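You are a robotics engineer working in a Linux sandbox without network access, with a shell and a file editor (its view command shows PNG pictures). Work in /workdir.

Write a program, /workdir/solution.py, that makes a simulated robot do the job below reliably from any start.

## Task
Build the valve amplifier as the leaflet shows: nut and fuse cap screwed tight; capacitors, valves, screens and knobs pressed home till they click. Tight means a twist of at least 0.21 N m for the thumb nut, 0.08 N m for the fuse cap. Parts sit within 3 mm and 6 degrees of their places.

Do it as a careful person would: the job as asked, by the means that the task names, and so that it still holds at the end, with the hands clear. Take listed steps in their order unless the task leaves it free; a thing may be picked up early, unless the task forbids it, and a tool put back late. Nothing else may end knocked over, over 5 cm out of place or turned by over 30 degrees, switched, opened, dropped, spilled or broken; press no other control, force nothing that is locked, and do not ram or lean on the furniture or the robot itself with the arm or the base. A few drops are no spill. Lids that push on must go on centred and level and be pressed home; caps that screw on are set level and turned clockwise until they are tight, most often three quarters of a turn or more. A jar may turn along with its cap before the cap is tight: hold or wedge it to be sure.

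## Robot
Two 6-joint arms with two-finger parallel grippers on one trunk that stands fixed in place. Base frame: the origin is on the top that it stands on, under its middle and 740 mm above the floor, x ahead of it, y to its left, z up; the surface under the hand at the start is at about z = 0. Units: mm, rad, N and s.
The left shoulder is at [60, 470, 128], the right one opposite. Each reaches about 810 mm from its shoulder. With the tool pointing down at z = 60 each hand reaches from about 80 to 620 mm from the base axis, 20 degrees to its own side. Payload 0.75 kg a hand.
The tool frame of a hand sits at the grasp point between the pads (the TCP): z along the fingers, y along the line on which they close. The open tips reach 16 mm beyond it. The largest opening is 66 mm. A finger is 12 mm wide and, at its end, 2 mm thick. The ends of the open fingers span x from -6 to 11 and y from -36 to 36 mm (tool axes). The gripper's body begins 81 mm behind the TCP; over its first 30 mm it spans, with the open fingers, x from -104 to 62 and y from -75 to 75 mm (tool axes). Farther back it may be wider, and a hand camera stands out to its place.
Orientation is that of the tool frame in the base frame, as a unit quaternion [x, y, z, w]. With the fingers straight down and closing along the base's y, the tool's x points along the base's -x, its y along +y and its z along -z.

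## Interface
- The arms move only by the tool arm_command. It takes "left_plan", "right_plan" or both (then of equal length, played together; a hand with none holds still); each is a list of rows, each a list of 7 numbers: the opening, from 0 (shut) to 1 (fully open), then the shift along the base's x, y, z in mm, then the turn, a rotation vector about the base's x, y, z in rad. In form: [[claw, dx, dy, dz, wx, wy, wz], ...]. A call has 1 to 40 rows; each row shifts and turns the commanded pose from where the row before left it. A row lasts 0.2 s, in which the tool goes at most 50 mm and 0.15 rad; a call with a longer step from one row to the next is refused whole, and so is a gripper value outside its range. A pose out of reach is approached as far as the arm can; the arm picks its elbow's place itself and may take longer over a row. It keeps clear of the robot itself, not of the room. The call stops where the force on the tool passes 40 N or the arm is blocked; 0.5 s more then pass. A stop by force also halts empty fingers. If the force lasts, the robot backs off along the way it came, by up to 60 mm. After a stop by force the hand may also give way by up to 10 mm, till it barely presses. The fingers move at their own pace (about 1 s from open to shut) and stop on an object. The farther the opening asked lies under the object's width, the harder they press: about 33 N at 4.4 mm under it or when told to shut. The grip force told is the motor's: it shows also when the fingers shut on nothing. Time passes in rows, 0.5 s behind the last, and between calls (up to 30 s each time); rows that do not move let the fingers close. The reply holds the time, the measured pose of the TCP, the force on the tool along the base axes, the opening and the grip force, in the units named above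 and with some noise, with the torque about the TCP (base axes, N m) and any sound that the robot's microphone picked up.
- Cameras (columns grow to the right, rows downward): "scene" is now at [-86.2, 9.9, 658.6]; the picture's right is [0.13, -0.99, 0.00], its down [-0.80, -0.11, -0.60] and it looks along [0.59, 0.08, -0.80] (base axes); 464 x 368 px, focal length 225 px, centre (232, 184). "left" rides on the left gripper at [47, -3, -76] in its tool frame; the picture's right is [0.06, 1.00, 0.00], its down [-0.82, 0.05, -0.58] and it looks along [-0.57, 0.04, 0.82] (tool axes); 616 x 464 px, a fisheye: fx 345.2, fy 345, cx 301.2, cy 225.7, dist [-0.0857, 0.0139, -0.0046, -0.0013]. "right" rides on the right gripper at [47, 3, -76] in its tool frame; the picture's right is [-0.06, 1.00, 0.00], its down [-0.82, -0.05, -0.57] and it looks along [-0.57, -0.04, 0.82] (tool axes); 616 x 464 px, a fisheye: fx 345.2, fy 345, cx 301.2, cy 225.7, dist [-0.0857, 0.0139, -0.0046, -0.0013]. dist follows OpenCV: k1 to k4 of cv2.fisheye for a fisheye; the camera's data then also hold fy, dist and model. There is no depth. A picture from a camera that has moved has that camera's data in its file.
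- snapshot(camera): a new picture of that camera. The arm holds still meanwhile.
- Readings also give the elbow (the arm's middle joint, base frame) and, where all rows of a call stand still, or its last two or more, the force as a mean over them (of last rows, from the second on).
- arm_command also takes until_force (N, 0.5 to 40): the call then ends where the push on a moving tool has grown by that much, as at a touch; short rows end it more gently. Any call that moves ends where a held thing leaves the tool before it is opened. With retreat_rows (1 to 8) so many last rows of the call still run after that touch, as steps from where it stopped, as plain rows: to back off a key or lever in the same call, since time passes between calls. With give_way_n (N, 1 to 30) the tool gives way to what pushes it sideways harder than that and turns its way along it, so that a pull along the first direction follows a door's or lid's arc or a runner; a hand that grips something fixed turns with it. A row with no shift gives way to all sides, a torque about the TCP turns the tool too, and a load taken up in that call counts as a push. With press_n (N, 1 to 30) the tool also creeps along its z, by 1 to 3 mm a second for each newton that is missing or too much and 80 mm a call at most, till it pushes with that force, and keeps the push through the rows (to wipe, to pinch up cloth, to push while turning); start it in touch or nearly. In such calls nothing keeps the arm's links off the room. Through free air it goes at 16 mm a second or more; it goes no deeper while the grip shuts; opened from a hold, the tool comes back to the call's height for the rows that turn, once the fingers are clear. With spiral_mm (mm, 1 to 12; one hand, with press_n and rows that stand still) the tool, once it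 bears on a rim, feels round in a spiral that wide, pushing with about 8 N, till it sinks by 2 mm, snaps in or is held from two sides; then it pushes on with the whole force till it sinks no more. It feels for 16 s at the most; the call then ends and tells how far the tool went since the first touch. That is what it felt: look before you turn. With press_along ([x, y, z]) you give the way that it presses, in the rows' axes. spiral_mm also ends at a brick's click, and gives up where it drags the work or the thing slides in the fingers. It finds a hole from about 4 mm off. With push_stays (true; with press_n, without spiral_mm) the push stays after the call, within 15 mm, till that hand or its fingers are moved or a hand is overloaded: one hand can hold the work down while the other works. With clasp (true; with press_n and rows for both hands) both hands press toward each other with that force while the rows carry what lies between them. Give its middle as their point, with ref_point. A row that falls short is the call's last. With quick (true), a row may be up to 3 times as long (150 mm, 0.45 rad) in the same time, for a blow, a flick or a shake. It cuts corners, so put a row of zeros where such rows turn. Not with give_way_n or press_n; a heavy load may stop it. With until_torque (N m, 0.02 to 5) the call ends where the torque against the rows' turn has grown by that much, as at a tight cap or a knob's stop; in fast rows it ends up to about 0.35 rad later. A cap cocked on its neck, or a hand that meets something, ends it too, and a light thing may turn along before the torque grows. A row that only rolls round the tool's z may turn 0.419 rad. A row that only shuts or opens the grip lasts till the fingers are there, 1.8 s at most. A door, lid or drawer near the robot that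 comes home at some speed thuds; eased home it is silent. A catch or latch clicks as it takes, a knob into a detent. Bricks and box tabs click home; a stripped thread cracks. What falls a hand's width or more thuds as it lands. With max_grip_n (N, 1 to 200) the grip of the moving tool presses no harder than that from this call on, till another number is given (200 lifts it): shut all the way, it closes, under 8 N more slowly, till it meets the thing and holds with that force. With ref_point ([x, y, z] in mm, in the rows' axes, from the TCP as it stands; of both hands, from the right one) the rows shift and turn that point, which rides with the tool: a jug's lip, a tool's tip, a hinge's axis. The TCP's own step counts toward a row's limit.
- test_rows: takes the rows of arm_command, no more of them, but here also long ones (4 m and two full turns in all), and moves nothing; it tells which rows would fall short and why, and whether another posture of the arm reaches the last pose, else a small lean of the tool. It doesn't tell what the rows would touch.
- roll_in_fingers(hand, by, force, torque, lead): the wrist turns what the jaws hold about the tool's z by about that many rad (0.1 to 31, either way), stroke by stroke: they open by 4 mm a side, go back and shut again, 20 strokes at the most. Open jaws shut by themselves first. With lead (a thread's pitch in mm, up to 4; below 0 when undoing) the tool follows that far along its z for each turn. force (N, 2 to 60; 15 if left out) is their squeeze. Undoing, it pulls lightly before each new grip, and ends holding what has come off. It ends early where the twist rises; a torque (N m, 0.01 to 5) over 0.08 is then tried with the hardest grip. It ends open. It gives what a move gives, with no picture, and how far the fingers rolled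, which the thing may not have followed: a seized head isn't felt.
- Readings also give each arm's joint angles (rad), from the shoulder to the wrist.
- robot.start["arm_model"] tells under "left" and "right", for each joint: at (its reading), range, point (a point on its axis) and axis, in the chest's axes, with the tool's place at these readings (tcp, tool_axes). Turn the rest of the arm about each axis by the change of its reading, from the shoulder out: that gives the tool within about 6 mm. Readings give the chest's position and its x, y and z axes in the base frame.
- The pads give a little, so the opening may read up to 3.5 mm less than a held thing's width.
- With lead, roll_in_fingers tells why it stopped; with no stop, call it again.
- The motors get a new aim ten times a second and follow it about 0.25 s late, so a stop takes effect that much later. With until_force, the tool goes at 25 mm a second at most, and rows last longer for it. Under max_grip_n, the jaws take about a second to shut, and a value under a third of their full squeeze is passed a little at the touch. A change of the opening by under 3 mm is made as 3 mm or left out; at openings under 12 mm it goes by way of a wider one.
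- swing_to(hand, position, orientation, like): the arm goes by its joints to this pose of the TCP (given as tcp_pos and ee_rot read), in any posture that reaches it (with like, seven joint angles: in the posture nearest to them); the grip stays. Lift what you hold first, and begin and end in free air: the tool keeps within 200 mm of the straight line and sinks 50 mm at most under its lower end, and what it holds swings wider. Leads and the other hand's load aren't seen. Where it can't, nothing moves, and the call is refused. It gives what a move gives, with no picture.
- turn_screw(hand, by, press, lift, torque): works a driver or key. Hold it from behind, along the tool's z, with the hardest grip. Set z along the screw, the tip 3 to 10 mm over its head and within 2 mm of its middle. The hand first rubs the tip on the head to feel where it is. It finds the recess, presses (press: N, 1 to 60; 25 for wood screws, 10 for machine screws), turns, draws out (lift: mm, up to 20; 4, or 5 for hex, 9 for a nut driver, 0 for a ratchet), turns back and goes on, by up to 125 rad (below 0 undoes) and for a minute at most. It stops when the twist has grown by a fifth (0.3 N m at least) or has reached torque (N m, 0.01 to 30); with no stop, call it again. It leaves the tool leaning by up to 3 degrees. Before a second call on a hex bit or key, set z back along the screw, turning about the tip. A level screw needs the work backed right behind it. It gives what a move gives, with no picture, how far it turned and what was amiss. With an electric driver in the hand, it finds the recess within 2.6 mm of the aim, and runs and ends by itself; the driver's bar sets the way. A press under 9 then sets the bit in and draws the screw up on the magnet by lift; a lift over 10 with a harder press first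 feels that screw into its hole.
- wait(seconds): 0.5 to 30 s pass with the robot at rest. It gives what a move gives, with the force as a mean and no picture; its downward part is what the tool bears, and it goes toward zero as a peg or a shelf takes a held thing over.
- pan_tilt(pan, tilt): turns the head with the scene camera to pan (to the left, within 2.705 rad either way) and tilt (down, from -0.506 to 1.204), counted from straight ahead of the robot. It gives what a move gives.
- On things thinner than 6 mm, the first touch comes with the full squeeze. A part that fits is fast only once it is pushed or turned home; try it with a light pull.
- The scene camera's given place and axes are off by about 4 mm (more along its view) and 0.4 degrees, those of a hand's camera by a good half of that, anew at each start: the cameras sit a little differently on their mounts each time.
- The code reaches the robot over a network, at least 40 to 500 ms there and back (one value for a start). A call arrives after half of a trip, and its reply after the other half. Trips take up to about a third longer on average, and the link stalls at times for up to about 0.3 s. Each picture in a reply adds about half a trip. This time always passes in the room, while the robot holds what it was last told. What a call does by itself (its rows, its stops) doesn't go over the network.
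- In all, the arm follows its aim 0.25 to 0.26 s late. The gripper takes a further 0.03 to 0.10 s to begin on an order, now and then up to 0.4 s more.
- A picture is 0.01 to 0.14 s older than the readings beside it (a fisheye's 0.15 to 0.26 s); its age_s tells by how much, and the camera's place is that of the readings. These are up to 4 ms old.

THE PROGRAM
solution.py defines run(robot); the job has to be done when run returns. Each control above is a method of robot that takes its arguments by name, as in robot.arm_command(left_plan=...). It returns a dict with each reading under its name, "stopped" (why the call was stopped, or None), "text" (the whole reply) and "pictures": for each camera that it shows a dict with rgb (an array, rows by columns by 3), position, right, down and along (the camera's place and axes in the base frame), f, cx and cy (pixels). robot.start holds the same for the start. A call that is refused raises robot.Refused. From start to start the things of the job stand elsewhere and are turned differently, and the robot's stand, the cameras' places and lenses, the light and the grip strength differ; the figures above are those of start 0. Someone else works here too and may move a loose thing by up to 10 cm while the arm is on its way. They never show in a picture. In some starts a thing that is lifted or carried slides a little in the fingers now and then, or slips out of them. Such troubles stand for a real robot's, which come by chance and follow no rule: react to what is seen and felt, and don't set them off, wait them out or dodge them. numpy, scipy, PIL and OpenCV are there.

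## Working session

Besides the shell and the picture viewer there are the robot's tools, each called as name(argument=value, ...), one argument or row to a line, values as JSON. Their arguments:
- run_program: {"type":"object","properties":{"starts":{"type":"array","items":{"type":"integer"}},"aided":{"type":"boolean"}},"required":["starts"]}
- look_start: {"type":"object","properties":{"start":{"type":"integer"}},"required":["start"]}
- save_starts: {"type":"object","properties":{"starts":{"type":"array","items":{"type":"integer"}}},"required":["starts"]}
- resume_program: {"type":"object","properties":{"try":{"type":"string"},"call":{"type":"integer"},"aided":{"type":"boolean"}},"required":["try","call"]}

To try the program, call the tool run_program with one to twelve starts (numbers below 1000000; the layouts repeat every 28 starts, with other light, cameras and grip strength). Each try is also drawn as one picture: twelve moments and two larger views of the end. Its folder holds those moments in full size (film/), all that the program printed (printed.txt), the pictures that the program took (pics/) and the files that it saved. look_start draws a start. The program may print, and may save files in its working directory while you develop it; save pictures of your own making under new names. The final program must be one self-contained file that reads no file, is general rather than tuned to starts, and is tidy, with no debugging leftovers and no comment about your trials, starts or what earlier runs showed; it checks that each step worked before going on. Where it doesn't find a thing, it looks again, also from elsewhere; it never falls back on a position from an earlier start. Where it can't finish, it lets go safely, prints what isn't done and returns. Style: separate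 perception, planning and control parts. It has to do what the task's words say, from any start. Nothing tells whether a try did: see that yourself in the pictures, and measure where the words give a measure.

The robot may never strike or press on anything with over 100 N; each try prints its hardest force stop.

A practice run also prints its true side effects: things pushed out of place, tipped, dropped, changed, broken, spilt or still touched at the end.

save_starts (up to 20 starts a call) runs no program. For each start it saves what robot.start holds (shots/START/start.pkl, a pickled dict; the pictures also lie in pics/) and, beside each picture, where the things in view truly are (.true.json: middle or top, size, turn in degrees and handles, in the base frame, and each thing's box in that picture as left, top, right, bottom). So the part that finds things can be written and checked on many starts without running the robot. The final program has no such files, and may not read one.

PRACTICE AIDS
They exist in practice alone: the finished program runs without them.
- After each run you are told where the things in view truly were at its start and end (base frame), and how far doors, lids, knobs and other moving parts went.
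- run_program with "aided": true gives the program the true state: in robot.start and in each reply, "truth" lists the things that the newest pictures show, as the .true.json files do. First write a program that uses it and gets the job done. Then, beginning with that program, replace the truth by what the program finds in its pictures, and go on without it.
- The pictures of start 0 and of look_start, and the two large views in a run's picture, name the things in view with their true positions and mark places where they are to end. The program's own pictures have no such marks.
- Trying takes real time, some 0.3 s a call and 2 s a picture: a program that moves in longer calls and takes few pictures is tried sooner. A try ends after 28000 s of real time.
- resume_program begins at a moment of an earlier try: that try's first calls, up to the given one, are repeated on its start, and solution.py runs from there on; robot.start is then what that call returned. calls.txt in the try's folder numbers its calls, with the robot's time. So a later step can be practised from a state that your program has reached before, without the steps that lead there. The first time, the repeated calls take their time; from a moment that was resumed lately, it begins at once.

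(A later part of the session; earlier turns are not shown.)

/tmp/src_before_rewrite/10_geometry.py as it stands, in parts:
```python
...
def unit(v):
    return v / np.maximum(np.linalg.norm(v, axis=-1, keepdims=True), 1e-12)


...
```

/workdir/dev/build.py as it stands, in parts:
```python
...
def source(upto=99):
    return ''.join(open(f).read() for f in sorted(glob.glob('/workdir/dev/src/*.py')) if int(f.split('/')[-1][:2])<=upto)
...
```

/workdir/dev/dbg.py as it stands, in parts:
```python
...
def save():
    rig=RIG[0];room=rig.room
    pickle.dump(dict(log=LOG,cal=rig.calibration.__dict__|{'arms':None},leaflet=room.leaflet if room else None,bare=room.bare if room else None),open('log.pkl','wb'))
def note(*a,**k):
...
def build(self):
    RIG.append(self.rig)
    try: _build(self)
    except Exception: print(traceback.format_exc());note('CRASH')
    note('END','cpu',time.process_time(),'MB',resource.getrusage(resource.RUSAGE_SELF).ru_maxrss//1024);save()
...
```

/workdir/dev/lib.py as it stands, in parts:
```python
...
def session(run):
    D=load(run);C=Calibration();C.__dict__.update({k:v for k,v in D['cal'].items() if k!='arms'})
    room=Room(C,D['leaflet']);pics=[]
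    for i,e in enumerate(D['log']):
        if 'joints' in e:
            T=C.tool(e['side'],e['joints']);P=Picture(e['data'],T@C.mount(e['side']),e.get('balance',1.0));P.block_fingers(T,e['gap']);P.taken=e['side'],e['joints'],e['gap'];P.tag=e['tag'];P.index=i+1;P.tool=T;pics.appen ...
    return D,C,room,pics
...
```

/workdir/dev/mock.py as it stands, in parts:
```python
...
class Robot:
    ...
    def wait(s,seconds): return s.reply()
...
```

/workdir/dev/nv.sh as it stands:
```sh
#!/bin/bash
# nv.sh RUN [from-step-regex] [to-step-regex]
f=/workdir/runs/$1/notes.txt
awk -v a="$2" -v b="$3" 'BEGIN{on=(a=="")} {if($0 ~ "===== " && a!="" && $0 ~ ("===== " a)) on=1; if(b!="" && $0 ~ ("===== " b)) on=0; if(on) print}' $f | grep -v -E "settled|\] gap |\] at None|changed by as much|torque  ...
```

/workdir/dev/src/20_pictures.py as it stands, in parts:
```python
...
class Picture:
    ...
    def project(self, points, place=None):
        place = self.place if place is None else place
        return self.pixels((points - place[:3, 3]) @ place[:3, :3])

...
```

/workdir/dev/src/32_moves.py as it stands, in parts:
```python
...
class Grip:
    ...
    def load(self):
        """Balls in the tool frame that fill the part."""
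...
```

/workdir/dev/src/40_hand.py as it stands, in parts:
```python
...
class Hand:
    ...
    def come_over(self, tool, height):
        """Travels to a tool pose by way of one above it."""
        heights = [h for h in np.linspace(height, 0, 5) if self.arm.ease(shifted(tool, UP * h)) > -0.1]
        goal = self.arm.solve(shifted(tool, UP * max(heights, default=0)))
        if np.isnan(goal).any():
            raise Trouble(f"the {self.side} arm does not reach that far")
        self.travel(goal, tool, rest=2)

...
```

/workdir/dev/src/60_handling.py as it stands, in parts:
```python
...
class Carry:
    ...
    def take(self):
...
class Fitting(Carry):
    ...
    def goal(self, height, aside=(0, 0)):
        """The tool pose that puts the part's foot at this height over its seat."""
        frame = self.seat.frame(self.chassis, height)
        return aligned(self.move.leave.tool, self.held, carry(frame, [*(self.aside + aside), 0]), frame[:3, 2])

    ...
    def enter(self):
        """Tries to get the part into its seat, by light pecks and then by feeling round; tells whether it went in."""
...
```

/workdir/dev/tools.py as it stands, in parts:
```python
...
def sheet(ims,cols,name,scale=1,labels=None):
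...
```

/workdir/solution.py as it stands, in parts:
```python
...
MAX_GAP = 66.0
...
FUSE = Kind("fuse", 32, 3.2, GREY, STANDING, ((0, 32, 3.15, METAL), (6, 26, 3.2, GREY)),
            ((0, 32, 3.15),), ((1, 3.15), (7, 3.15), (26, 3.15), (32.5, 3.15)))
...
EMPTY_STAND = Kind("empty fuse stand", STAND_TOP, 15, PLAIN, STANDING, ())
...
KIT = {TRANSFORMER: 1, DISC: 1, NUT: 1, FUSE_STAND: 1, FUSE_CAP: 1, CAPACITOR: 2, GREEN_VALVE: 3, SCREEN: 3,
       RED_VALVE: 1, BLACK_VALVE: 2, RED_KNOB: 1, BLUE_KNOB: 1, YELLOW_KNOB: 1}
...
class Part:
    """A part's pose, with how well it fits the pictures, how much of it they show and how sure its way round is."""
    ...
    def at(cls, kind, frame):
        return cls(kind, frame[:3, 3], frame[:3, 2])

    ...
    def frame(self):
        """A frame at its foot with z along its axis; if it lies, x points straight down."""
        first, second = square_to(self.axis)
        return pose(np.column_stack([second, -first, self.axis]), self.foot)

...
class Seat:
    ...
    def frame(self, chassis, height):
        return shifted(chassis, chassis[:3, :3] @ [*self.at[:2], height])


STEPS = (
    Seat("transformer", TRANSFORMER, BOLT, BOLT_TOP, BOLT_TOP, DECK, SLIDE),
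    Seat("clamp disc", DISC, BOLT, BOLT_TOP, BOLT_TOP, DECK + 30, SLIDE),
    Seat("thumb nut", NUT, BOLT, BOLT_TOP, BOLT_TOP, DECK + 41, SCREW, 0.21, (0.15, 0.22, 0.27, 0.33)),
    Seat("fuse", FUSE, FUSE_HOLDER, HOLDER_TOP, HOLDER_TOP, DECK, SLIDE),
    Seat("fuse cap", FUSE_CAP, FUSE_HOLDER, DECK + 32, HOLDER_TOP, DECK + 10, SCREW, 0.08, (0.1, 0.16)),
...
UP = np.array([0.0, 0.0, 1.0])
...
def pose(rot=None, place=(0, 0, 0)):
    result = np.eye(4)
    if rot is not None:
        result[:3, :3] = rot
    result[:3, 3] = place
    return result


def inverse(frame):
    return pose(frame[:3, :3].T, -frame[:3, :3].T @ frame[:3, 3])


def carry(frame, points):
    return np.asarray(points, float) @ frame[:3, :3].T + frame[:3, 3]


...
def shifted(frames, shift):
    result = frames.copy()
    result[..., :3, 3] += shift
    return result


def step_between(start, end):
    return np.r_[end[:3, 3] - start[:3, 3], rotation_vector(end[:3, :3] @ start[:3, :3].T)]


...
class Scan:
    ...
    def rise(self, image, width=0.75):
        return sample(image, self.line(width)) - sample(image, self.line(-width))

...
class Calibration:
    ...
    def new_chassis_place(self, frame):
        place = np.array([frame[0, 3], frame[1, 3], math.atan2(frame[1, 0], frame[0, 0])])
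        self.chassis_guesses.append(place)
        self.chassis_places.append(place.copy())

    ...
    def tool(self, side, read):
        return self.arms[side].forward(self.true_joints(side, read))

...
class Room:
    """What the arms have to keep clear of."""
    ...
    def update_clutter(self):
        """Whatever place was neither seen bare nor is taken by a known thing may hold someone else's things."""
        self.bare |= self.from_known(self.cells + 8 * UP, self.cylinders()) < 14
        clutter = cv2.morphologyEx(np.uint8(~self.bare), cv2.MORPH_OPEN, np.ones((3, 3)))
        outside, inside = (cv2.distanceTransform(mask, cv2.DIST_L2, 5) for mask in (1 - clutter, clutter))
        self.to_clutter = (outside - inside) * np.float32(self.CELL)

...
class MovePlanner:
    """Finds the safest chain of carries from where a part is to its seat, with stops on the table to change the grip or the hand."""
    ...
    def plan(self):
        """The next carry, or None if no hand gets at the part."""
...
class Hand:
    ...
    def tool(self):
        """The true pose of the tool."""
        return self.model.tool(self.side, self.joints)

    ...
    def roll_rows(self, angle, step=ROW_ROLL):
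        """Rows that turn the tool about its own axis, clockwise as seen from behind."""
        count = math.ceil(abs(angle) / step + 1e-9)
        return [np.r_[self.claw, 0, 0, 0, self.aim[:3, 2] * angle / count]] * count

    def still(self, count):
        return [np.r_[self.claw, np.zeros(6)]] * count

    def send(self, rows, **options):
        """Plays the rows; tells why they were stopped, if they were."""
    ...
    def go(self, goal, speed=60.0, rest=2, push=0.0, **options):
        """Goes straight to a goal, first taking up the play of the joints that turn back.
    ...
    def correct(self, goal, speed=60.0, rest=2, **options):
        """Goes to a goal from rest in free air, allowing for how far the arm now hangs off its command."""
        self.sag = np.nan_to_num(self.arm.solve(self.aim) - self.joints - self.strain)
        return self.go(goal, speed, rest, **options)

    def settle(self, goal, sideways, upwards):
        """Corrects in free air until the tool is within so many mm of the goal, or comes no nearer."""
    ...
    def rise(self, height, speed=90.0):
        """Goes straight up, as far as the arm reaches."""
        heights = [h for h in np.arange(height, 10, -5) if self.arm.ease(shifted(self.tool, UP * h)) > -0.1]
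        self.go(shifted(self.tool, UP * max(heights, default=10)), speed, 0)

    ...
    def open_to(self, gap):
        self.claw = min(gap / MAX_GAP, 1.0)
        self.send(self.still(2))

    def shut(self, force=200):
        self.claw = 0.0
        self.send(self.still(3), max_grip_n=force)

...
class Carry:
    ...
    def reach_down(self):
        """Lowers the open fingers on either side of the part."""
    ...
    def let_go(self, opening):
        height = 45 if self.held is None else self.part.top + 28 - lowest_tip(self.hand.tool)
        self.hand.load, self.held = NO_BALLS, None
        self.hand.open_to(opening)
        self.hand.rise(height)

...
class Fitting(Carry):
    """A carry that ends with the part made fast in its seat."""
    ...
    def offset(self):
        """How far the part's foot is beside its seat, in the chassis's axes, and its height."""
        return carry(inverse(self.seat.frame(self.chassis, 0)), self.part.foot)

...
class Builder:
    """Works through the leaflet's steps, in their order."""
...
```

```bash
cd /workdir/dev && cat > t63.py <<'E'
import pickle,sys
for run,a,b,key in (('019_start310',590,626,'screen'),('019_start317',605,648,'screen'),('019_start319',570,660,'screen'),('019_start316',530,660,'screen')):
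    L=pickle.load(open(f'/workdir/runs/{run}/log.pkl','rb'))['log']
    print('###',run)
    for i,e in enumerate(L):
        if a<=i<=b:
            if e['o'].get('heard'): print(i+1,'HEARD',e['o']['heard'])
            if 'truth' in e and ('after' in e['tag'] or 'trouble' in e['tag']):
                print(i+1,e['tag'],[t[1:] for t in e['truth'] if key in t[0] and t[1][2]>50],[t[1:] for t in e['truth'] if 'green' in t[0] and t[1][2]>50])
E
python3 t63.py
```

```text
### 019_start310
623 trouble screen V2 [([280.0, 81.0, 66.0], 0, [40.0, 93.0])] [([293.0, -22.0, 63.0], 0, [40.0, 86.0]), ([287.0, 29.0, 63.0], 0, [40.0, 86.0]), ([280.0, 81.0, 63.0], 0, [40.0, 86.0])]
### 019_start317
644 trouble screen V2 [([154.0, 66.0, 66.0], 0, [40.0, 93.0])] [([258.0, 71.0, 63.0], 0, [40.0, 86.0]), ([154.0, 67.0, 63.0], 0, [40.0, 86.0]), ([206.0, 69.0, 63.0], 0, [40.0, 86.0])]
### 019_start319
601 HEARD snap
605 after screen V2 [([341.0, 130.0, 66.0], 0, [40.0, 93.0])] [([341.0, 130.0, 63.0], 0, [40.0, 86.0]), ([341.0, 26.0, 63.0], 0, [40.0, 86.0]), ([341.0, 78.0, 63.0], 0, [40.0, 86.0])]
656 trouble screen V3 [([341.0, 130.0, 66.0], 0, [40.0, 93.0]), ([341.0, 78.0, 66.0], 0, [40.0, 93.0])] [([341.0, 130.0, 63.0], 0, [40.0, 86.0]), ([341.0, 26.0, 63.0], 0, [40.0, 86.0]), ([341.0, 78.0, 63.0], 0, [40.0, 86.0])]
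### 019_start316
560 HEARD snap
564 after screen V2 [([342.0, 130.0, 66.0], 0, [40.0, 93.0])] [([342.0, 26.0, 63.0], 0, [40.0, 86.0]), ([342.0, 78.0, 63.0], 0, [40.0, 86.0]), ([342.0, 130.0, 63.0], 0, [40.0, 86.0])]
606 HEARD snap
610 after screen V3 [([342.0, 130.0, 66.0], 0, [40.0, 93.0]), ([342.0, 78.0, 66.0], 0, [40.0, 93.0])] [([342.0, 26.0, 63.0], 0, [40.0, 86.0]), ([342.0, 78.0, 63.0], 0, [40.0, 86.0]), ([342.0, 130.0, 63.0], 0, [40.0, 86.0])]
```

```bash
cd /workdir/dev && sh nv.sh 019_start319 "screen V2" "screen V4" | grep -E "==|peck|seen|down|push|TOP|heard|in hand|track|over"; sh nv.sh 019_start317 "screen V2" "screen V4" | grep -E "==|peck|seen|down|push|TOP|heard|in hand|track|over"
```

```text
[540 1086s] ===== screen V2
[583 1183s] in hand 0.89 [-0.2 -0.1 -0.7 0. -0.2 -0.]
[583 1183s] track 0.94 shift [1.6 0.7 -0.8]
[586 1190s] over [-0.8 -0.5 10.3] [1.1 0. 3.5]
[591 1197s] peck [-0.2 0. -6.4] [0.1 0.3] [0.2 -0.5 7.] 27.60
[592 1199s] down [0.2 0.4 2.2] [1.5 -1.7 14.8] 27.60
[593 1201s] push 8 [0.1 -0.1 2.2] [4.8 -5.7 15.6] 27.60
[594 1202s] push 14 [-0.3 0.9 1.6] [1.6 -3.8 19.2] 27.60
[597 1207s] ON TOP
[600 1213s] down [1.3 -1.2 2.8] [2.4 -2.8 12.7] 14.70
[601 1215s] heard: snap
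[601 1215s] push 14 [0.1 0.2 1.5] [4.5 -5. 16.8] 14.70
[605 1219s] ===== screen V3
[629 1268s] in hand 0.81 [-0.3 -0. -0.1 0. -0.2 -0.]
[629 1268s] track 0.97 shift [-0.1 1. -1.1]
[632 1275s] over [-0.7 -0.8 14.1] [-0.5 0.9 3.5]
[637 1283s] peck [-1.1 -0.4 -7.3] [0.1 0.] [0.3 -0.5 8.4] 27.30
[638 1285s] down [-0.9 -0. 1.5] [2.4 -3.2 14.2] 27.30
[639 1286s] push 8 [0. 0.2 1.6] [2.7 -3.9 13.8] 27.30
[640 1288s] push 14 [-0. 0.4 1.4] [4.8 -6.8 19.8] 27.30
[643 1293s] ON TOP
[648 1301s] down [0.7 0.9 1.8] [2.3 -4.3 13.1] 14.30
[649 1304s] push 14 [0.6 1. 1.8] [-0.2 2.7 18.] 14.30
[650 1305s] push 20 [0.5 1.1 1.7] [3.6 -4. 24.2] 14.30
[651 1307s] push 26 [0.6 1.1 1.7] [4.4 -5. 30.8] 14.30
[652 1309s] push 31 [0.6 1.1 1.8] [6.7 -5.9 37.8] 14.30
[653 1310s] push 36 [0.5 1. 1.7] [-1.1 1.7 1.3] 14.30
[592 1303s] ===== screen V2
[619 1364s] in hand 0.84 [0.8 0.3 -1.8 -0. -0.3 -0.]
[619 1364s] track 0.96 shift [-0.7 0.2 -0.4]
[623 1372s] over [0.6 0.5 10.3] [1.2 7. 2.5]
[627 1380s] peck [-0.1 -0.7 -8.6] [0. -0.] [3.2 10.3 3.9] 27.10
[628 1382s] down [0.1 -0.6 0.3] [-1.6 -11.6 0.3] 27.10
[629 1384s] push 8 [0.3 -0. 0.1] [-1.4 -8.5 7.7] 27.10
[630 1386s] push 14 [0.4 -0.1 0.1] [2.3 9.5 20.9] 27.10
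[633 1392s] ON TOP
[636 1398s] down [-0.2 1.4 1.5] [2.3 15. 6.9] 14.30
[637 1401s] push 14 [0.1 1.1 1.5] [2.5 13.4 21.2] 14.10
[638 1403s] push 20 [0.1 1. 1.4] [2.6 19.1 28.5] 14.10
[639 1405s] push 26 [0.2 0.9 1.4] [-2. -5.4 25.2] 14.10
[640 1406s] push 31 [-0.2 1.2 1.5] [0.6 7.4 3.1] 14.10
[641 1410s] push 36 [0.2 1.3 1.2] [-1.4 -15.7 31.4] 14.30
```

```bash
cd /workdir/dev && cat build.py; cat ed.py; sed -n 1,146p src/10_geometry.py | grep -n "def \|class " ; tail -3 /workdir/runs/019_start319/calls.txt | cut -c1-200; sed -n 654,657p /workdir/runs/019_start319/calls.txt | cut -c1-160; sed -n 446,449p /workdir/runs/019_start308/calls.txt | cut -c1-160
```

```text
import sys,glob,re
def source(upto=99):
    return ''.join(open(f).read() for f in sorted(glob.glob('/workdir/dev/src/*.py')) if int(f.split('/')[-1][:2])<=upto)
if __name__=='__main__':
    s=source()
    if '--final' in sys.argv: s=re.sub(r'(?m)^( *note\(.*|.*# note)\n','',s)
    else:
        for extra in sys.argv[1:]: s+='\n\n'+open('/workdir/dev/'+extra).read()
    compile(s,'solution.py','exec');open('/workdir/solution.py','w').write(s)
def sub(f,a,b,cnt=1):
    s=open('/workdir/dev/src/'+f).read();assert a in s,(f,a);open('/workdir/dev/src/'+f,'w').write(s.replace(a,b,cnt))
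def between(f,a,b,new):
    s=open('/workdir/dev/src/'+f).read();i=s.index(a);j=s.index(b,i) if b else len(s);open('/workdir/dev/src/'+f,'w').write(s[:i]+new+s[j:])
10:def unit(v):
14:def heading(angle):
18:def rotation(vector):
22:def rotation_vector(matrix):
26:def turn_between(a, b):
32:def pose(rot=None, place=(0, 0, 0)):
40:def inverse(frame):
44:def carry(frame, points):
48:def nudged(frame, step):
53:def shifted(frames, shift):
59:def step_between(start, end):
63:def square_to(axis):
69:def hand_turn(azimuth, lean=0.0):
77:class Kinematics:
87:    def __init__(self, side):
91:    def chain(self, q):
105:    def forward(self, q):
108:    def refine(self, q, place):
114:    def wrist(self, tools):
117:    def solve(self, tools):
132:    def ease(self, tools):
138:    def weight_torques(self, tool, points, axes):
657 1314.9 s arm_command
658 1316.4 s arm_command
659 1319.5 s arm_command
654 1311.8 s arm_command
655 1313.3 s arm_command
656 1313.4 s snapshot
657 1314.9 s arm_command
446 922.0 s arm_command
447 923.5 s arm_command
448 923.6 s snapshot
449 925.1 s arm_command
```

```bash
cd /workdir/dev && sed -n 75,146p src/10_geometry.py; sed -n '/^class Calibration/,$p' src/22_chassis.py
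```

```text
class Kinematics:
    """An arm of ideal build: its six joint angles and its tool pose."""

    UPPER_ARM = (59.55, 300.0)
    FOREARM = 300.0
    HAND = 199.7
    LOW = np.array([-3.05, -1.81, 0.035, -3.05, -1.83, -3.05])
    HIGH = np.array([3.05, 1.22, 3.10, 3.05, 2.199, 3.05])
    FLANGE = np.array([[0, 0, 1.0], [0, 1, 0], [-1, 0, 0]])

    def __init__(self, side):
        self.sign = 1 if side == "left" else -1
        self.shoulder = np.array([60.0, 470.0 * self.sign, 128.0])

    def chain(self, q):
        """The tool pose, with a point on each joint's axis and the axes."""
        s = self.sign
        axes = np.array([[0, 0, -s], [0, 1, 0], [0, 1, 0], [-s, 0, 0], [0, 1, 0], [-s, 0, 0]], float)
        links = ([0, 0, 0], [self.UPPER_ARM[0], 0, self.UPPER_ARM[1]], [self.FOREARM, 0, 0],
                 [0, 0, 0], [0, 0, 0], [self.HAND, 0, 0])
        rot, place, points = np.eye(3), self.shoulder, np.zeros((6, 3))
        for i, angle in enumerate(q - np.array([0, 0, math.pi / 2, 0, 0, 0])):
            turn = rotation(axes[i] * angle)
            points[i], axes[i] = place, rot @ axes[i]
            rot = rot @ turn
            place = place + rot @ links[i]
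        return pose(rot @ self.FLANGE, place), points, axes

    def forward(self, q):
        return self.chain(q)[0]

    def refine(self, q, place):
        """Sharpens coarse joint readings by the finer reading of the tool's place."""
        tool, points, axes = self.chain(q)
        slopes = np.cross(axes, tool[:3, 3] - points)
        return q + slopes @ np.linalg.solve(slopes.T @ slopes + 150 ** 2 * np.eye(3), place - tool[:3, 3])

    def wrist(self, tools):
        return tools[..., :3, 3] - self.HAND * tools[..., :3, 2] - self.shoulder

    def solve(self, tools):
        """The joint angles for tool poses, elbow up and wrist unflipped; NaN where they are too far."""
        x, y, z = np.moveaxis(self.wrist(tools), -1, 0)
        upper, span = math.hypot(*self.UPPER_ARM), np.sqrt(x * x + y * y + z * z)
        span = np.where((100 < span) & (span < upper + self.FOREARM), span, np.nan)
        bend, azimuth = math.atan2(*self.UPPER_ARM), np.arctan2(y, x)
        q2 = np.arctan2(np.hypot(x, y), z) - np.arccos((upper ** 2 + span ** 2 - self.FOREARM ** 2) / (2 * upper * span)) - bend
        q3 = math.pi - np.arccos((upper ** 2 + self.FOREARM ** 2 - span ** 2) / (2 * upper * self.FOREARM)) + bend
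        c, s, level, rise = np.cos(azimuth), np.sin(azimuth), np.sin(q2 + q3), np.cos(q2 + q3)
        forearm = np.array([[c * level, s * level, rise], [-s, c, 0 * c], [-c * rise, -s * rise, level]])
        m = np.moveaxis(forearm, (0, 1), (-2, -1)) @ tools[..., :3, :3] @ self.FLANGE.T
        roll, spin = np.arctan2(m[..., 1, 0], -m[..., 2, 0]), np.arctan2(m[..., 0, 1], m[..., 0, 2])
        pitch = np.arccos(np.clip(m[..., 0, 0], -1, 1))
        return np.stack([-self.sign * azimuth, q2, q3, -self.sign * roll, pitch, -self.sign * spin], -1)

    def ease(self, tools):
        """How many rad the poses leave to spare from every limit and from a straight wrist or elbow; below 0: too few."""
        q, wrist = self.solve(tools), self.wrist(tools)
        spare = np.minimum(q - self.LOW - [0.17, 0.17, 0.46, 0.17, 2.18, 0.17], self.HIGH - q - [0.17, 0.1, 0.1, 0.17, 0.12, 0.17])
        return np.nan_to_num(np.minimum(spare.min(-1), np.hypot(wrist[..., 0], wrist[..., 1]) / 110 - 1), nan=-1.0)

    def weight_torques(self, tool, points, axes):
        """What the links' weight asks of each joint, in N m."""
        masses = ((0.3 * points[1] + 0.7 * points[2], 0.79, 2), (0.6 * points[2] + 0.4 * points[4], 0.74, 3),
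                  (0.55 * points[4] + 0.45 * tool[:3, 3], 0.75, 6))
        torques = np.zeros(6)
        for place, mass, joints in masses:
            arm = (place - points[:joints]) * 9.81e-3 * mass
            torques[:joints] += axes[:joints, 1] * arm[:, 0] - axes[:joints, 0] * arm[:, 1]
        return torques
class Calibration:
    """The arms' joint errors and the chassis's place, fitted to every sighting of the chassis so far."""

    PER_ARM = 22
    SPREAD = np.array([0.06] * 6 + [0.006] * 4 + [0.008] * 6 + [1.0] * 3 + [0.003] * 3)
    USUAL = np.array([1.0, 0.3, 1.3, 0.0, 1.5, 0.0])
    UNMODELLED = np.array([0.5] * 3 + [0.0022] * 3)

    def __init__(self):
        self.arms = {side: Kinematics(side) for side in SIDES}
        self.mounts = {side: pose(rotation(np.radians(turn)), place) for side, (turn, place) in CAMERA_MOUNTS.items()}
        self.errors = {side: np.zeros(self.PER_ARM) for side in SIDES}
        self.chassis_guesses, self.chassis_places, self.sightings = [], [], []
        self.covariance = None

    @property
    def chassis(self):
        return self.chassis_frame(self.chassis_places[-1])

    @staticmethod
    def chassis_frame(place):
        return pose(rotation(UP * place[2]), [place[0], place[1], 0])

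    def new_chassis_place(self, frame):
        place = np.array([frame[0, 3], frame[1, 3], math.atan2(frame[1, 0], frame[0, 0])])
        self.chassis_guesses.append(place)
        self.chassis_places.append(place.copy())

    def error_terms(self, side, q):
        """How each fitted number turns the joints at this posture: zero offsets, sag, scale."""
        torques = self.arms[side].weight_torques(*self.arms[side].chain(q))
        return np.c_[np.eye(6), np.diag(torques)[:, 1:5], np.diag(q - self.USUAL)]

    def true_joints(self, side, read):
        return read + self.error_terms(side, read) @ self.errors[side][:16]

    def read_joints(self, side, true):
        read = true
        for _ in range(2):
            read = read + true - self.true_joints(side, read)
        return read

    def mount(self, side):
        return nudged(self.mounts[side], self.errors[side][16:] * [0, 0, 0, 1, 1, 1])

    def tool(self, side, read):
        return self.arms[side].forward(self.true_joints(side, read))

    def add(self, side, read, camera, information):
        """Takes in one sighting: the camera's pose in the chassis frame at these joint readings."""
        noise = np.linalg.inv(0.25 * information + 1e-6 * np.eye(6)) + np.diag(self.UNMODELLED ** 2)
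        self.sightings.append((side, read, self.error_terms(side, read), camera, np.linalg.inv(noise),
                               len(self.chassis_places) - 1))
        for _ in range(3 if len(self.sightings) < 12 else 1):
            self.refit()

    def camera_slopes(self, side, read, terms):
        """The camera's fitted pose, and how it shifts and turns with each of that arm's numbers."""
        tool, points, axes = self.arms[side].chain(read + terms @ self.errors[side][:16])
        camera = tool @ nudged(self.mounts[side], self.errors[side][16:])
        joints = np.r_[np.cross(axes, camera[:3, 3] - points).T, axes.T] @ terms
        return camera, np.c_[joints, np.kron(np.eye(2), tool[:3, :3])]

    def worth(self, side, read):
        """How much a sighting at this posture would tell."""
        slopes = self.camera_slopes(side, read, self.error_terms(side, read))[1] / self.UNMODELLED[:, None]
        own = slice(self.PER_ARM * SIDES.index(side), self.PER_ARM * (SIDES.index(side) + 1))
        return np.linalg.slogdet(np.eye(6) + slopes @ self.covariance[own, own] @ slopes.T / 2)[1]

    def refit(self):
        n = self.PER_ARM
        spread = np.r_[self.SPREAD, self.SPREAD, np.tile([8.0, 8.0, 0.03], len(self.chassis_places))]
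        normal = np.diag(spread ** -2.0)
        pull = -normal @ np.r_[self.errors["left"], self.errors["right"],
                               (np.array(self.chassis_places) - self.chassis_guesses).ravel()]
        for side, read, terms, seen, weight, epoch in self.sightings:
            slopes, first, column = np.zeros((6, len(spread))), n * SIDES.index(side), 2 * n + 3 * epoch
            camera, slopes[:, first:first + n] = self.camera_slopes(side, read, terms)
            chassis = self.chassis_frame(self.chassis_places[epoch])
            slopes[0, column] = slopes[1, column + 1] = -1
            slopes[:, column + 2] = -np.r_[np.cross(UP, camera[:3, 3] - chassis[:3, 3]), UP]
            slopes = np.kron(np.eye(2), chassis[:3, :3].T) @ slopes
            miss = step_between(inverse(chassis) @ camera, seen)
            trust = 1.0 if len(self.sightings) < 8 else 1 / (1 + miss @ weight @ miss / 40)
            normal += trust * slopes.T @ weight @ slopes
            pull += trust * slopes.T @ weight @ miss
        self.covariance = np.linalg.inv(normal)
        change = self.covariance @ pull
        for i, side in enumerate(SIDES):
            self.errors[side] += change[n * i:n * i + n]
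        for i, place in enumerate(self.chassis_places):
            place += change[2 * n + 3 * i:2 * n + 3 * i + 3]
```

```bash
cd /workdir/dev && cat > mkres.py <<'E'
"""mkres.py exp.py RUN:call ... : builds a solution that restores the state of these tries at these calls and runs exp()"""
import sys,pickle,base64,zlib,build
cases={}
for a in sys.argv[2:]:
    run,call=a.split(':');call=int(call)
    D=pickle.load(open(f'/workdir/runs/{run}/log.pkl','rb'));L=D['log'];e=L[call-1]
    snap=[x for x in L[:call] if 'parts' in x][-1]
    t=float(open(f'/workdir/runs/{run}/calls.txt').read().split('\n')[call-1].split()[1])
    cases[t]=dict(cal={k:v for k,v in D['cal'].items() if k!='arms'},leaflet=D['leaflet'],bare=D['bare'],parts=snap['parts'],filled=snap['filled'],chassis=e['chassis'],
      balance={s:[x['balance'] for x in L if x.get('side')==s][-1] for s in('left','right')},side=snap['side'],state=e['state'],run=run,
      joints={s:[x['o'][s+'_joint angles'] for x in L[:call] if s+'_joint angles' in x['o']][-1] for s in('left','right')})
blob=base64.b85encode(zlib.compress(pickle.dumps(cases))).decode()
s=build.source()+'\n\n'+open('dbg.py').read()+f'''
import base64,zlib
CASES=pickle.loads(zlib.decompress(base64.b85decode({blob!r})))
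KINDS={{k.name:k for k in (*KIT,FUSE,EMPTY_STAND)}}
def run(robot):
    w=robot.wait(seconds=0.5)
    for k,v in w.items():
        if k!='pictures': robot.start[k]=v
    case=CASES[min(CASES,key=lambda t:abs(t-w['t']))]
    b=Builder(robot);rig=b.rig;RIG.append(rig)
    rig.calibration.__dict__.update(case['cal']);rig.calibration.new_chassis_place(case['chassis'])
    room=rig.room=b.scout.room=Room(rig.calibration,case['leaflet']);room.bare=case['bare']
    room.parts=[Part(KINDS[n],f,a,way_round=1.0) for n,f,a in case['parts']];room.filled=[s for s in STEPS if s.name in case['filled']]
    room.update_clutter()
    for s,h in rig.hands.items(): h.balance=case['balance'][s];h.claw=min(h.gap/MAX_GAP,1)
    try: exp(b,case)
    except Exception: print(traceback.format_exc());note('CRASH')
    save()
'''+open(sys.argv[1]).read()
compile(s,'s','exec');open('/workdir/solution.py','w').write(s);print(len(s),list(cases))
E
cat > exp1.py <<'E'
def exp(b,case):
    rig,room=b.rig,b.rig.room
    seat=STEPS[len(room.filled)];side=case['side'];hand=rig.hands[side];chassis=rig.calibration.chassis
    def tell(tag):
        r=rig.call('snapshot',camera=side);near=seat.frame(chassis,60)[:3,3]
        note('TRUTH',tag,rig.latched,[(t['name'][:12],t['centre'],t.get('tilt'),t.get('foot_top_z')) for t in r['truth'] if np.linalg.norm(np.array(t['centre'])[:2]-near[:2])<12],hand.force,job.offset if job.held is not None else '')
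    part=Part.at(seat.kind,seat.frame(chassis,seat.home));room.parts.append(part)
    move=MovePlanner(room,part,seat,[],side).plan()
    note('plan',move.side,move.grip.slant)
    job=Fitting(b.scout,part,move,seat);hand=job.hand;side=move.side
    job.reach_down();tell('open')
    hand.shut();job.held=inverse(hand.tool)@part.frame;tell('gripped')
    home=hand.tool
    for pull in (3,6,9):
        hand.go(home,25,3,-pull);tell('pull %d'%pull)
        if job.offset[2]>seat.home+3: break
    if job.offset[2]>seat.home+2:
        hand.go(shifted(home,-2*UP),25);tell('down')
    for force in (8,14,20):
        if not rig.latched: hand.go(shifted(home,UP*(hand.tool[2,3]-home[2,3])),25,3,force);tell('push %d'%force)
    for k in range(2):
        if not rig.latched:
            hand.send(hand.roll_rows(0.15,0.05)+hand.roll_rows(-0.3,0.05)+hand.roll_rows(0.15,0.05)+hand.still(2));tell('twisted')
    hand.go(hand.tool);job.let_go(move.leave.opening);tell('let go')
    top=carry(seat.frame(chassis,seat.home+seat.kind.height),[0,0,0])
    on_top=pose(home[:3,:3],top-home[:3,:3]@job.TIP_MIDDLE)
    if not rig.latched:
        hand.open_to(max(seat.kind.radius,12));hand.settle(shifted(on_top,12*UP),1,3);hand.correct(shifted(on_top,-2*UP),15)
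        for force in (14,20,26):
            if not rig.latched:
                hand.go(shifted(on_top,UP*(hand.tool[2,3]-on_top[2,3])),25,3,force);note('top',force,step_between(on_top,hand.tool)[:3],hand.force)
        if not rig.latched:
            hand.send(hand.roll_rows(0.15,0.05)+hand.roll_rows(-0.3,0.05)+hand.roll_rows(0.15,0.05)+hand.still(2));note('top twisted',rig.latched)
        hand.go(hand.tool);hand.rise(30);tell('end')
E
cp /workdir/solution.py /tmp/sol_019.py
for r in 019_start310:623 019_start317:644; do sed -n "${r#*:}p" /workdir/runs/${r%:*}/calls.txt; done
python3 mkres.py exp1.py 019_start319:656 019_start308:448 019_start310:623 019_start317:644
```

```text
623 1202.7 s snapshot
644 1413.7 s snapshot
837727 [1313.4, 923.6, 1202.7, 1413.7]
```

resume_program(
  try="019_start319",
  call=656,
  aided=true,
)

```text
start 319: the program ran to its end; ended at 1375 s after 42 calls; force stops 1, the hardest at 40 N; side effects: none; picture: runs/020_start319/film.png
truly, at the start (base frame, mm): amplifier chassis middle [348.0, 50.0, 46.0], turned -90.0 degrees; ring transformer middle [340.0, 392.0, 15.0], turned -168.0 degrees; clamp disc middle [320.0, 262.0, 6.0], turned 81.0 degrees; fuse middle [385.0, -164.0, 20.0], turned -110.0 degrees; thumb nut middle [213.0, -71.0, 7.0], turned -103.0 degrees; blue capacitor middle [562.0, -236.0, 15.0], turned -149.0 degrees; blue capacitor middle [273.0, -159.0, 15.0], turned 166.0 degrees; red rectifier valve middle [284.0, -278.0, 13.0], turned 142.0 degrees; large black valve middle [578.0, 339.0, 16.0], turned -52.0 degrees; large black valve middle [388.0, 501.0, 16.0], turned -150.0 degrees; small green valve middle [89.0, 91.0, 10.0], turned -11.0 degrees; valve screen middle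 [479.0, 35.0, 15.0], turned 97.0 degrees; small green valve middle [211.0, -247.0, 10.0], turned -62.0 degrees; valve screen middle [158.0, 335.0, 15.0], turned 76.0 degrees; small green valve middle [495.0, 331.0, 10.0], turned 122.0 degrees; valve screen middle [103.0, -117.0, 15.0], turned -133.0 degrees
truly, at the end (base frame, mm): amplifier chassis middle [347.0, 50.0, 46.0], turned -90.0 degrees; ring transformer middle [407.0, 157.0, 55.0], turned 139.0 degrees; clamp disc middle [407.0, 158.0, 75.0], turned 55.0 degrees; thumb nut middle [408.0, 157.0, 88.0], turned -162.0 degrees; blue capacitor middle [408.0, 4.0, 63.0], turned -31.0 degrees; blue capacitor middle [409.0, 69.0, 63.0], turned -70.0 degrees; red rectifier valve middle [284.0, -278.0, 13.0], turned 142.0 degrees; large black valve middle [578.0, 339.0, 16.0], turned -52.0 degrees; large black valve middle [388.0, 501.0, 16.0], turned -150.0 degrees; small green valve middle [341.0, 130.0, 63.0], turned -66.0 degrees; valve screen middle [341.0, 130.0, 66.0], turned -19.0 degrees; small green valve middle [340.0, 26.0, 63.0], turned -16.0 degrees; valve screen middle [158.0, 335.0, 15.0], turned 76.0 degrees; small green valve middle [341.0, 78.0, 63.0], turned 21.0 degrees; valve screen middle [341.0, 78.0, 66.0], turned -96.0 degrees; red knob middle [466.0, -292.0, 10.0], turned -34.0 degrees
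```

resume_program(
  try="019_start308",
  call=448,
  aided=true,
)

```text
start 308: the program ran to its end; ended at 986 s after 41 calls; force stops 2, the hardest at 40 N; side effects: none; picture: runs/021_start308/film.png
truly, at the start (base frame, mm): amplifier chassis middle [348.0, 50.0, 46.0], turned -90.0 degrees; ring transformer middle [306.0, 281.0, 15.0], turned -163.0 degrees; clamp disc middle [333.0, 503.0, 6.0], turned -27.0 degrees; fuse middle [368.0, -166.0, 20.0], turned -111.0 degrees; thumb nut middle [416.0, -222.0, 7.0], turned 70.0 degrees; blue capacitor middle [147.0, 90.0, 15.0], turned -35.0 degrees; blue capacitor middle [451.0, -152.0, 15.0], turned 165.0 degrees; red rectifier valve middle [221.0, -144.0, 13.0], turned 112.0 degrees; large black valve middle [598.0, 454.0, 16.0], turned 178.0 degrees; large black valve middle [409.0, 277.0, 16.0], turned 124.0 degrees; small green valve middle [514.0, 365.0, 10.0], turned -3.0 degrees; valve screen middle [107.0, -8.0, 15.0], turned 62.0 degrees; small green valve middle [358.0, -254.0, 10.0], turned -146.0 degrees; valve screen middle [171.0, 355.0, 15.0], turned -126.0 degrees; small green valve middle [223.0, 435.0, 10.0], turned 142.0 degrees; valve screen middle [537.0, -204.0, 15.0], turned 108.0 degrees
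truly, at the end (base frame, mm): amplifier chassis middle [348.0, 50.0, 46.0], turned -90.0 degrees; ring transformer middle [407.0, 158.0, 55.0], turned 167.0 degrees; clamp disc middle [407.0, 159.0, 75.0], turned 80.0 degrees; thumb nut middle [408.0, 158.0, 88.0], turned 83.0 degrees; blue capacitor middle [410.0, 5.0, 64.0], turned -85.0 degrees; blue capacitor middle [410.0, 70.0, 63.0], turned 128.0 degrees; red rectifier valve middle [221.0, -144.0, 13.0], turned 112.0 degrees; large black valve middle [598.0, 454.0, 16.0], turned 178.0 degrees; large black valve middle [409.0, 277.0, 16.0], turned 124.0 degrees; valve screen middle [107.0, -8.0, 15.0], turned 62.0 degrees; small green valve middle [358.0, -254.0, 10.0], turned -146.0 degrees; valve screen middle [171.0, 355.0, 15.0], turned -126.0 degrees; small green valve middle [223.0, 435.0, 10.0], turned 142.0 degrees; valve screen middle [537.0, -204.0, 15.0], turned 108.0 degrees; red knob middle [109.0, -203.0, 10.0], turned -157.0 degrees; yellow knob middle [457.0, -386.0, 10.0], turned -128.0 degrees
```

```bash
cd /workdir/runs; for r in 020_start319 021_start308; do echo "## $r"; cat $r/printed.txt | head; grep -v -E "settled" $r/notes.txt | sed -E 's/ +/ /g; s/\[ /[/g; s/ \]/]/g' | cut -c1-220; done
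```

```text
## 020_start319
[0 0s] plan left 0
[4 1322s] at False [2. 0.7 0.7] [0.7 -1.5 3.]
[5 1324s] at False [-2.1 -0.8 -0.1] [-6.2 9.2 -1.1]
[6 1324s] TRUTH open False [('small green ', [341.0, 78.0, 63.0], 0, [40.0, 86.0]), ('valve screen', [341.0, 78.0, 66.0], 0, [40.0, 93.0])] [-6.2 9.2 -1.1] 
[8 1326s] TRUTH gripped False [('small green ', [341.0, 78.0, 63.0], 0, [40.0, 86.0]), ('valve screen', [341.0, 78.0, 66.0], 0, [40.0, 93.0])] [-1.9 1.7 2.5] [0. 0. 40.]
[10 1328s] TRUTH pull 3 False [('small green ', [341.0, 78.0, 63.0], 0, [40.0, 86.0]), ('valve screen', [342.0, 77.0, 69.0], 0, [43.0, 96.0])] [-5.7 4.9 -3.9] [0.3 0.2 43.]
[12 1330s] TRUTH pull 6 False [('small green ', [341.0, 78.0, 63.0], 0, [40.0, 86.0]), ('valve screen', [341.0, 77.0, 70.0], 0, [43.0, 96.0])] [-3.8 2.6 -4.4] [0.6 0.1 43.4]
[14 1331s] TRUTH down False [('small green ', [341.0, 78.0, 63.0], 0, [40.0, 86.0]), ('valve screen', [342.0, 78.0, 66.0], 0, [40.0, 93.0])] [1.3 -3.6 2.2] [0. 0.2 40.]
[16 1334s] TRUTH push 8 False [('small green ', [341.0, 78.0, 63.0], 0, [40.0, 86.0]), ('valve screen', [341.0, 78.0, 66.0], 0, [40.0, 93.0])] [1.3 -3.1 11.3] [-0.4 -0. 40.]
[18 1336s] TRUTH push 14 False [('small green ', [341.0, 78.0, 63.0], 0, [40.0, 86.0]), ('valve screen', [341.0, 78.0, 66.0], 0, [40.0, 93.0])] [6.6 -9.5 19.4] [-0.4 0. 39.8]
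[20 1338s] TRUTH push 20 False [('small green ', [341.0, 78.0, 63.0], 0, [40.0, 86.0]), ('valve screen', [341.0, 78.0, 66.0], 0, [40.0, 93.0])] [2.3 -4.7 19.1] [-1.8 -1.2 36.]
[22 1342s] TRUTH twisted False [('small green ', [341.0, 78.0, 63.0], 0, [40.0, 86.0]), ('valve screen', [341.0, 78.0, 66.0], 0, [40.0, 93.0])] [0.1 -2.4 14.2] [-4.4 -3.9 28.9]
[24 1346s] TRUTH twisted False [('small green ', [341.0, 78.0, 63.0], 0, [40.0, 86.0]), ('valve screen', [341.0, 78.0, 66.0], 0, [40.0, 93.0])] [0.1 -1.8 13.9] [-5.6 -4.7 25.7]
[28 1351s] TRUTH let go False [('small green ', [341.0, 78.0, 63.0], 0, [40.0, 86.0]), ('valve screen', [341.0, 78.0, 66.0], 0, [40.0, 93.0])] [1.3 -1.5 -4.5] 
[35 1363s] top 14 [-0.3 1.4 0.9] [1.8 -3.3 13.6]
[36 1365s] top 20 [-0.2 1.4 0.9] [7.6 -10. 24.3]
[37 1367s] top 26 [-0.3 1.6 0.9] [0.8 -0.7 22.1]
[38 1371s] top twisted False
[41 1374s] TRUTH end False [('small green ', [341.0, 78.0, 63.0], 0, [40.0, 86.0]), ('valve screen', [341.0, 78.0, 66.0], 0, [40.0, 93.0])] [1. -2.1 -4.7] 
## 021_start308
[0 0s] plan left -10
[5 934s] at False [-0. -0.3 0.5] [-1.3 2.3 -0.1]
[6 934s] TRUTH open False [('blue capacit', [410.0, 5.0, 64.0], 0, [41.0, 87.0])] [-1.3 2.3 -0.1] 
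[8 936s] TRUTH gripped False [('blue capacit', [410.0, 5.0, 65.0], 0, [42.0, 88.0])] [-8.3 11.8 0.9] [0. -0. 40.]
[10 938s] TRUTH pull 3 False [('blue capacit', [411.0, 4.0, 68.0], 2, [44.0, 92.0])] [2.1 -2.8 -0.5] [1.5 0.7 42.8]
[12 940s] TRUTH pull 6 False [('blue capacit', [416.0, 0.0, 78.0], 3, [54.0, 102.0])] [8.1 -11.1 -0.2] [6.9 6.9 53.]
[14 942s] TRUTH down False [('blue capacit', [414.0, 3.0, 73.0], 4, [49.0, 97.0])] [9.5 -12.8 5.5] [3.4 4.8 48.1]
[16 945s] TRUTH push 8 False [('blue capacit', [410.0, 6.0, 71.0], 3, [47.0, 95.0])] [-0.4 0.4 4.4] [-0.6 -0.5 45.6]
[18 947s] TRUTH push 14 False [('blue capacit', [410.0, 6.0, 71.0], 3, [47.0, 95.0])] [10. -14.5 16.7] [-0.6 -0.4 45.6]
[20 949s] TRUTH push 20 False [('blue capacit', [409.0, 7.0, 71.0], 2, [47.0, 95.0])] [1.9 -2.5 16.9] [-0.9 -0.9 45.7]
[22 953s] TRUTH twisted False [('blue capacit', [409.0, 6.0, 71.0], 2, [47.0, 94.0])] [6.9 -9.8 20.1] [-1.7 -2.8 43.6]
[24 958s] TRUTH twisted False [('blue capacit', [408.0, 7.0, 64.0], 6, [39.0, 89.0])] [2.5 -3.2 13.2] [-3.3 -3.6 36.7]
[28 963s] TRUTH let go False [('blue capacit', [410.0, 5.0, 64.0], 0, [41.0, 87.0])] [-6. 9.5 -4.1] 
[34 974s] top 14 [-3.5 5.4 1.8] [0.2 0.8 13.6]
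[35 976s] top 20 [-3.7 5.8 1.8] [8.9 -11. 23.6]
[36 978s] top 26 [-4.1 6.3 1.7] [3.3 -2.4 25.]
[37 982s] top twisted False
[40 986s] TRUTH end False [('blue capacit', [410.0, 5.0, 64.0], 0, [41.0, 87.0])] [-3. 4.6 -3.7] 
```

```bash
cd /workdir/dev && cat tools.py | head -50; ls /workdir/runs/019_start308/pics | tail -4; ls /workdir/runs/019_start308/film; ls /workdir/runs/021_start308/pics
```

```text
import numpy as np, pickle, cv2
from scipy.spatial.transform import Rotation as Rot
import glob
class Lazy(dict):
    def __missing__(self,k):
        if k=='rgb': return cv2.imread(self['file'])[...,::-1].copy()
        raise KeyError(k)
def load(run):
    D=pickle.load(open(f'/workdir/runs/{run}/log.pkl','rb'))
    fs=sorted(glob.glob(f'/workdir/runs/{run}/pics/*.png'),key=lambda f:int(f.split('/')[-1].split('_')[0]))[3:]
    for e,f in zip([e for e in D['log'] if e['kind']=='snapshot' and 'data' in e],fs):
        if 'rgb' not in e['data']: e['data']=Lazy(e['data'],file=f)
    return D
def snaps(D,h=None):
    return [(e['h'],e['o']['pictures'][e['h']],e['last']) for e in D['log'] if e['kind']=='snap' and (e['h']==h if h else e['h']!='scene')]
def campose(p):
    R=np.array([p['right'],p['down'],p['along']]).T
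    u,_,vt=np.linalg.svd(R); return u@vt,np.array(p['position'])
def proj(p,X,R=None,t=None):
    if R is None: R,t=campose(p)
    Y=(X-t)@R
    if 'dist' not in p: return np.stack([p['f']*Y[...,0]/Y[...,2]+p['cx'],p['f']*Y[...,1]/Y[...,2]+p['cy']],-1)
    r=np.hypot(Y[...,0],Y[...,1])+1e-9; th=np.arctan2(r,Y[...,2]); k=p['dist']; t2=th*th
    d=th*(1+t2*(k[0]+t2*(k[1]+t2*(k[2]+t2*k[3]))))/r
    return np.stack([p['f']*Y[...,0]*d+p['cx'],p['fy']*Y[...,1]*d+p['cy']],-1)
def sheet(ims,cols,name,scale=1,labels=None):
    ims=[cv2.resize(i,None,fx=scale,fy=scale,interpolation=cv2.INTER_CUBIC if scale>1 else cv2.INTER_AREA) if scale!=1 else i for i in ims]
    h=max(i.shape[0] for i in ims);w=max(i.shape[1] for i in ims);rows=-(-len(ims)//cols)
    W=np.zeros((rows*h,cols*w,3),np.uint8)
    for k,i in enumerate(ims):
        if i.ndim==2: i=np.dstack([i]*3)
        W[k//cols*h:k//cols*h+i.shape[0],k%cols*w:k%cols*w+i.shape[1]]=i
        if labels: cv2.putText(W,str(labels[k]),(k%cols*w+3,k//cols*h+14),0,0.5,(255,255,0),1)
    cv2.imwrite('/workdir/v/'+name+'.png',W[...,::-1])
468_left.json
468_left.png
495_left.json
495_left.png
00_0s.png
01_44s.png
02_87s.png
03_114s.png
04_177s.png
05_222s.png
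06_307s.png
07_385s.png
08_480s.png
09_596s.png
10_820s.png
11_931s.png
496_left.json
496_left.png
503_left.json
503_left.png
505_left.json
505_left.png
507_left.json
507_left.png
509_left.json
509_left.png
511_left.json
511_left.png
513_left.json
513_left.png
515_left.json
515_left.png
517_left.json
517_left.png
519_left.json
519_left.png
521_left.json
521_left.png
526_left.json
526_left.png
538_left.json
538_left.png
```

```bash
cd /workdir/dev && cat > t64.py <<'E'
from lib import *
ims=[];lab=[]
for run,pat in (('019_start308',('after C1','trouble C2')),('019_start319',('after screen V2','trouble screen V3')),('019_start310',('trouble screen V2',)),('019_start317',('trouble screen V2',)),('019_start316',('after screen V2','after screen V3'))):
    D,C,room,pics=session(run)
    for P in pics:
        if P.tag.strip() in pat:
            name=P.tag.split(' ',1)[1];seat=[s for s in STEPS if s.name==name][0]
            u,v=P.project(seat.frame(C.chassis,70)[:3,3]).astype(int)
            im=np.pad(P.rgb.astype(np.uint8),((100,100),(100,100),(0,0)))[v+100-70:v+100+70,u+100-70:u+100+70]
            ims.append(im);lab.append(run[-3:]+' '+P.tag)
sheet(ims,4,'a',2.6,lab)
E
OMP_NUM_THREADS=1 python3 t64.py
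```

```text
(no output)
```

View /workdir/v/a.png

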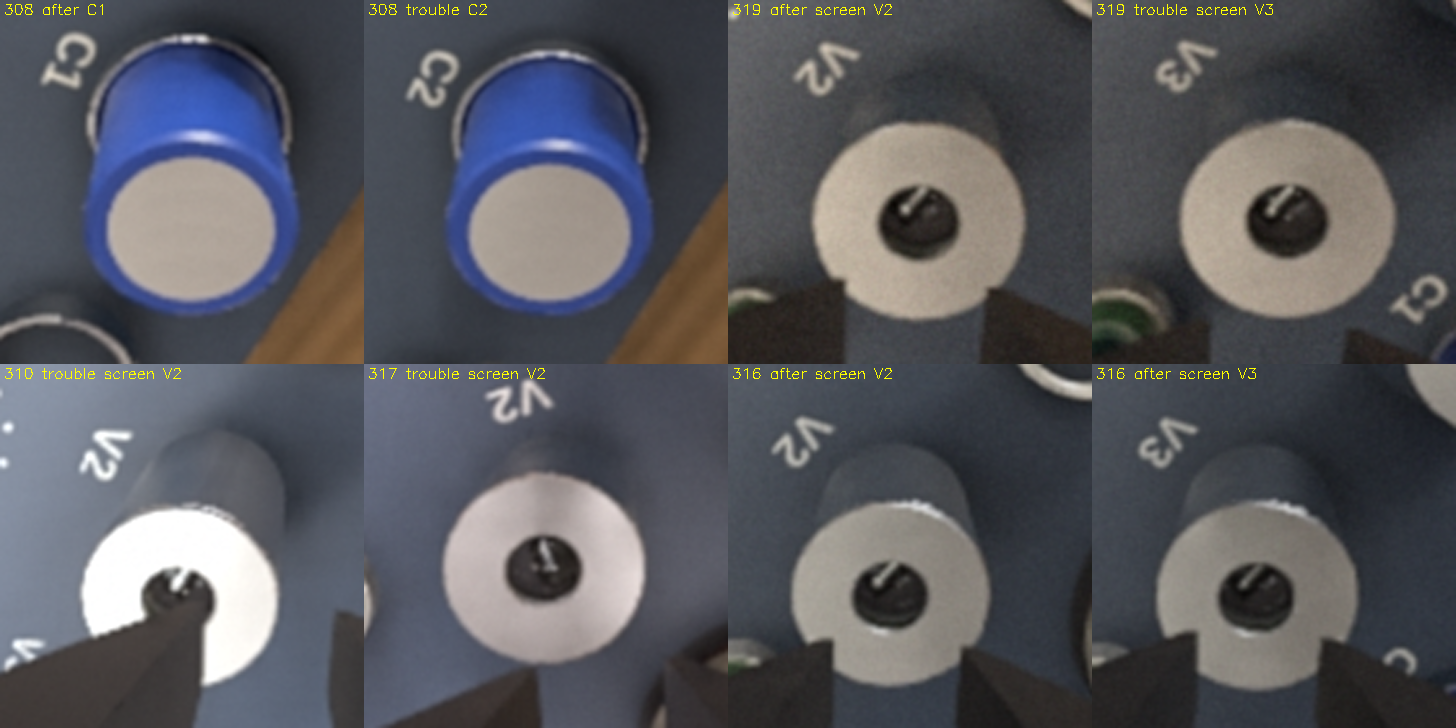

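```bash
cd /workdir/dev && cat > exp2.py <<'E'
def exp(b,case):
    rig,room=b.rig,b.rig.room
    seat=STEPS[len(room.filled)];side=case['side'];hand=rig.hands[side];chassis=rig.calibration.chassis
    def tell(tag):
        r=rig.call('snapshot',camera=side);near=seat.frame(chassis,60)[:3,3]
        T=[t for t in r['truth'] if np.linalg.norm(np.array(t['centre'])[:2]-near[:2])<12 and 'green' not in t['name']]
        if tag=='open': note(T)
        note('TRUTH',tag,rig.latched,[(t['centre'],t.get('tilt'),t.get('foot_top_z'),t.get('turn',t.get('yaw'))) for t in T],hand.force,job.offset if job.held is not None else '')
    part=Part.at(seat.kind,seat.frame(chassis,seat.home));room.parts.append(part)
    move=MovePlanner(room,part,seat,[],side).plan()
    job=Fitting(b.scout,part,move,seat);hand=job.hand;side=move.side
    home=move.take.tool
    top=carry(seat.frame(chassis,seat.home+seat.kind.height),[0,0,0])
    on_top=pose(home[:3,:3],top-home[:3,:3]@job.TIP_MIDDLE)
    out=unit((top-hand.arm.shoulder)*[1,1,0])
    def over():
        hand.open_to(max(seat.kind.radius,12));hand.settle(shifted(on_top,12*UP),1,3);hand.correct(shifted(on_top,-2*UP),15)
    def press():
        over()
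        for n in (14,22,28):
            if not rig.latched:
                down=hand.read_pose[:3,:3]@hand.tool[:3,:3].T@-UP
                hand.send(hand.still(12),press_n=n,press_along=down.tolist());note('press',n,step_between(on_top,hand.tool)[:3],hand.force);tell('pressed')
        hand.rise(30)
    def lean():
        over()
        for d in (0,3,6,-3):
            if not rig.latched:
                hand.go(shifted(on_top,UP*(hand.tool[2,3]-on_top[2,3])+out*d),25,3,22);note('lean',d,step_between(on_top,hand.tool)[:3],hand.force);tell('leant')
        hand.go(hand.tool);hand.rise(30)
    def again(lift,spin):
        job.reach_down();hand.shut();job.held=inverse(hand.tool)@part.frame;tell('gripped')
        if lift: hand.go(shifted(hand.tool,UP*lift),20);tell('lifted')
        if spin:
            hand.send(hand.roll_rows(spin,0.1)+hand.still(2));tell('spun')
        keep=move.leave.tool;move.leave.tool=hand.tool
        if lift>9: note('entered',job.enter())
        hand.go(job.goal(seat.home-2),20);tell('down')
        for f in (8,14):
            if not rig.latched: hand.go(shifted(job.goal(seat.home),UP*(job.offset[2]-seat.home)),25,3,f);tell('push %d'%f)
        hand.go(hand.tool);job.let_go(move.leave.opening);move.leave.tool=keep;tell('let go')
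    hand.come_over(shifted(on_top,25*UP),10);tell('open')
    import dataclasses
    seat=job.seat=dataclasses.replace(seat,clear=seat.entry)
    for name,step in (('press',press),('lean',lean),('reinsert',lambda:again(16,0)),('press',press),('spin',lambda:again(3,0.45)),('press',press),('spin',lambda:again(16,0.8)),('press',press)):
        if not rig.latched:
            note('=== ',name);step()
    note('END',rig.latched)
E
python3 mkres.py exp2.py 019_start319:656 019_start308:448 019_start310:623 019_start317:644
```

```text
838418 [1313.4, 923.6, 1202.7, 1413.7]
```

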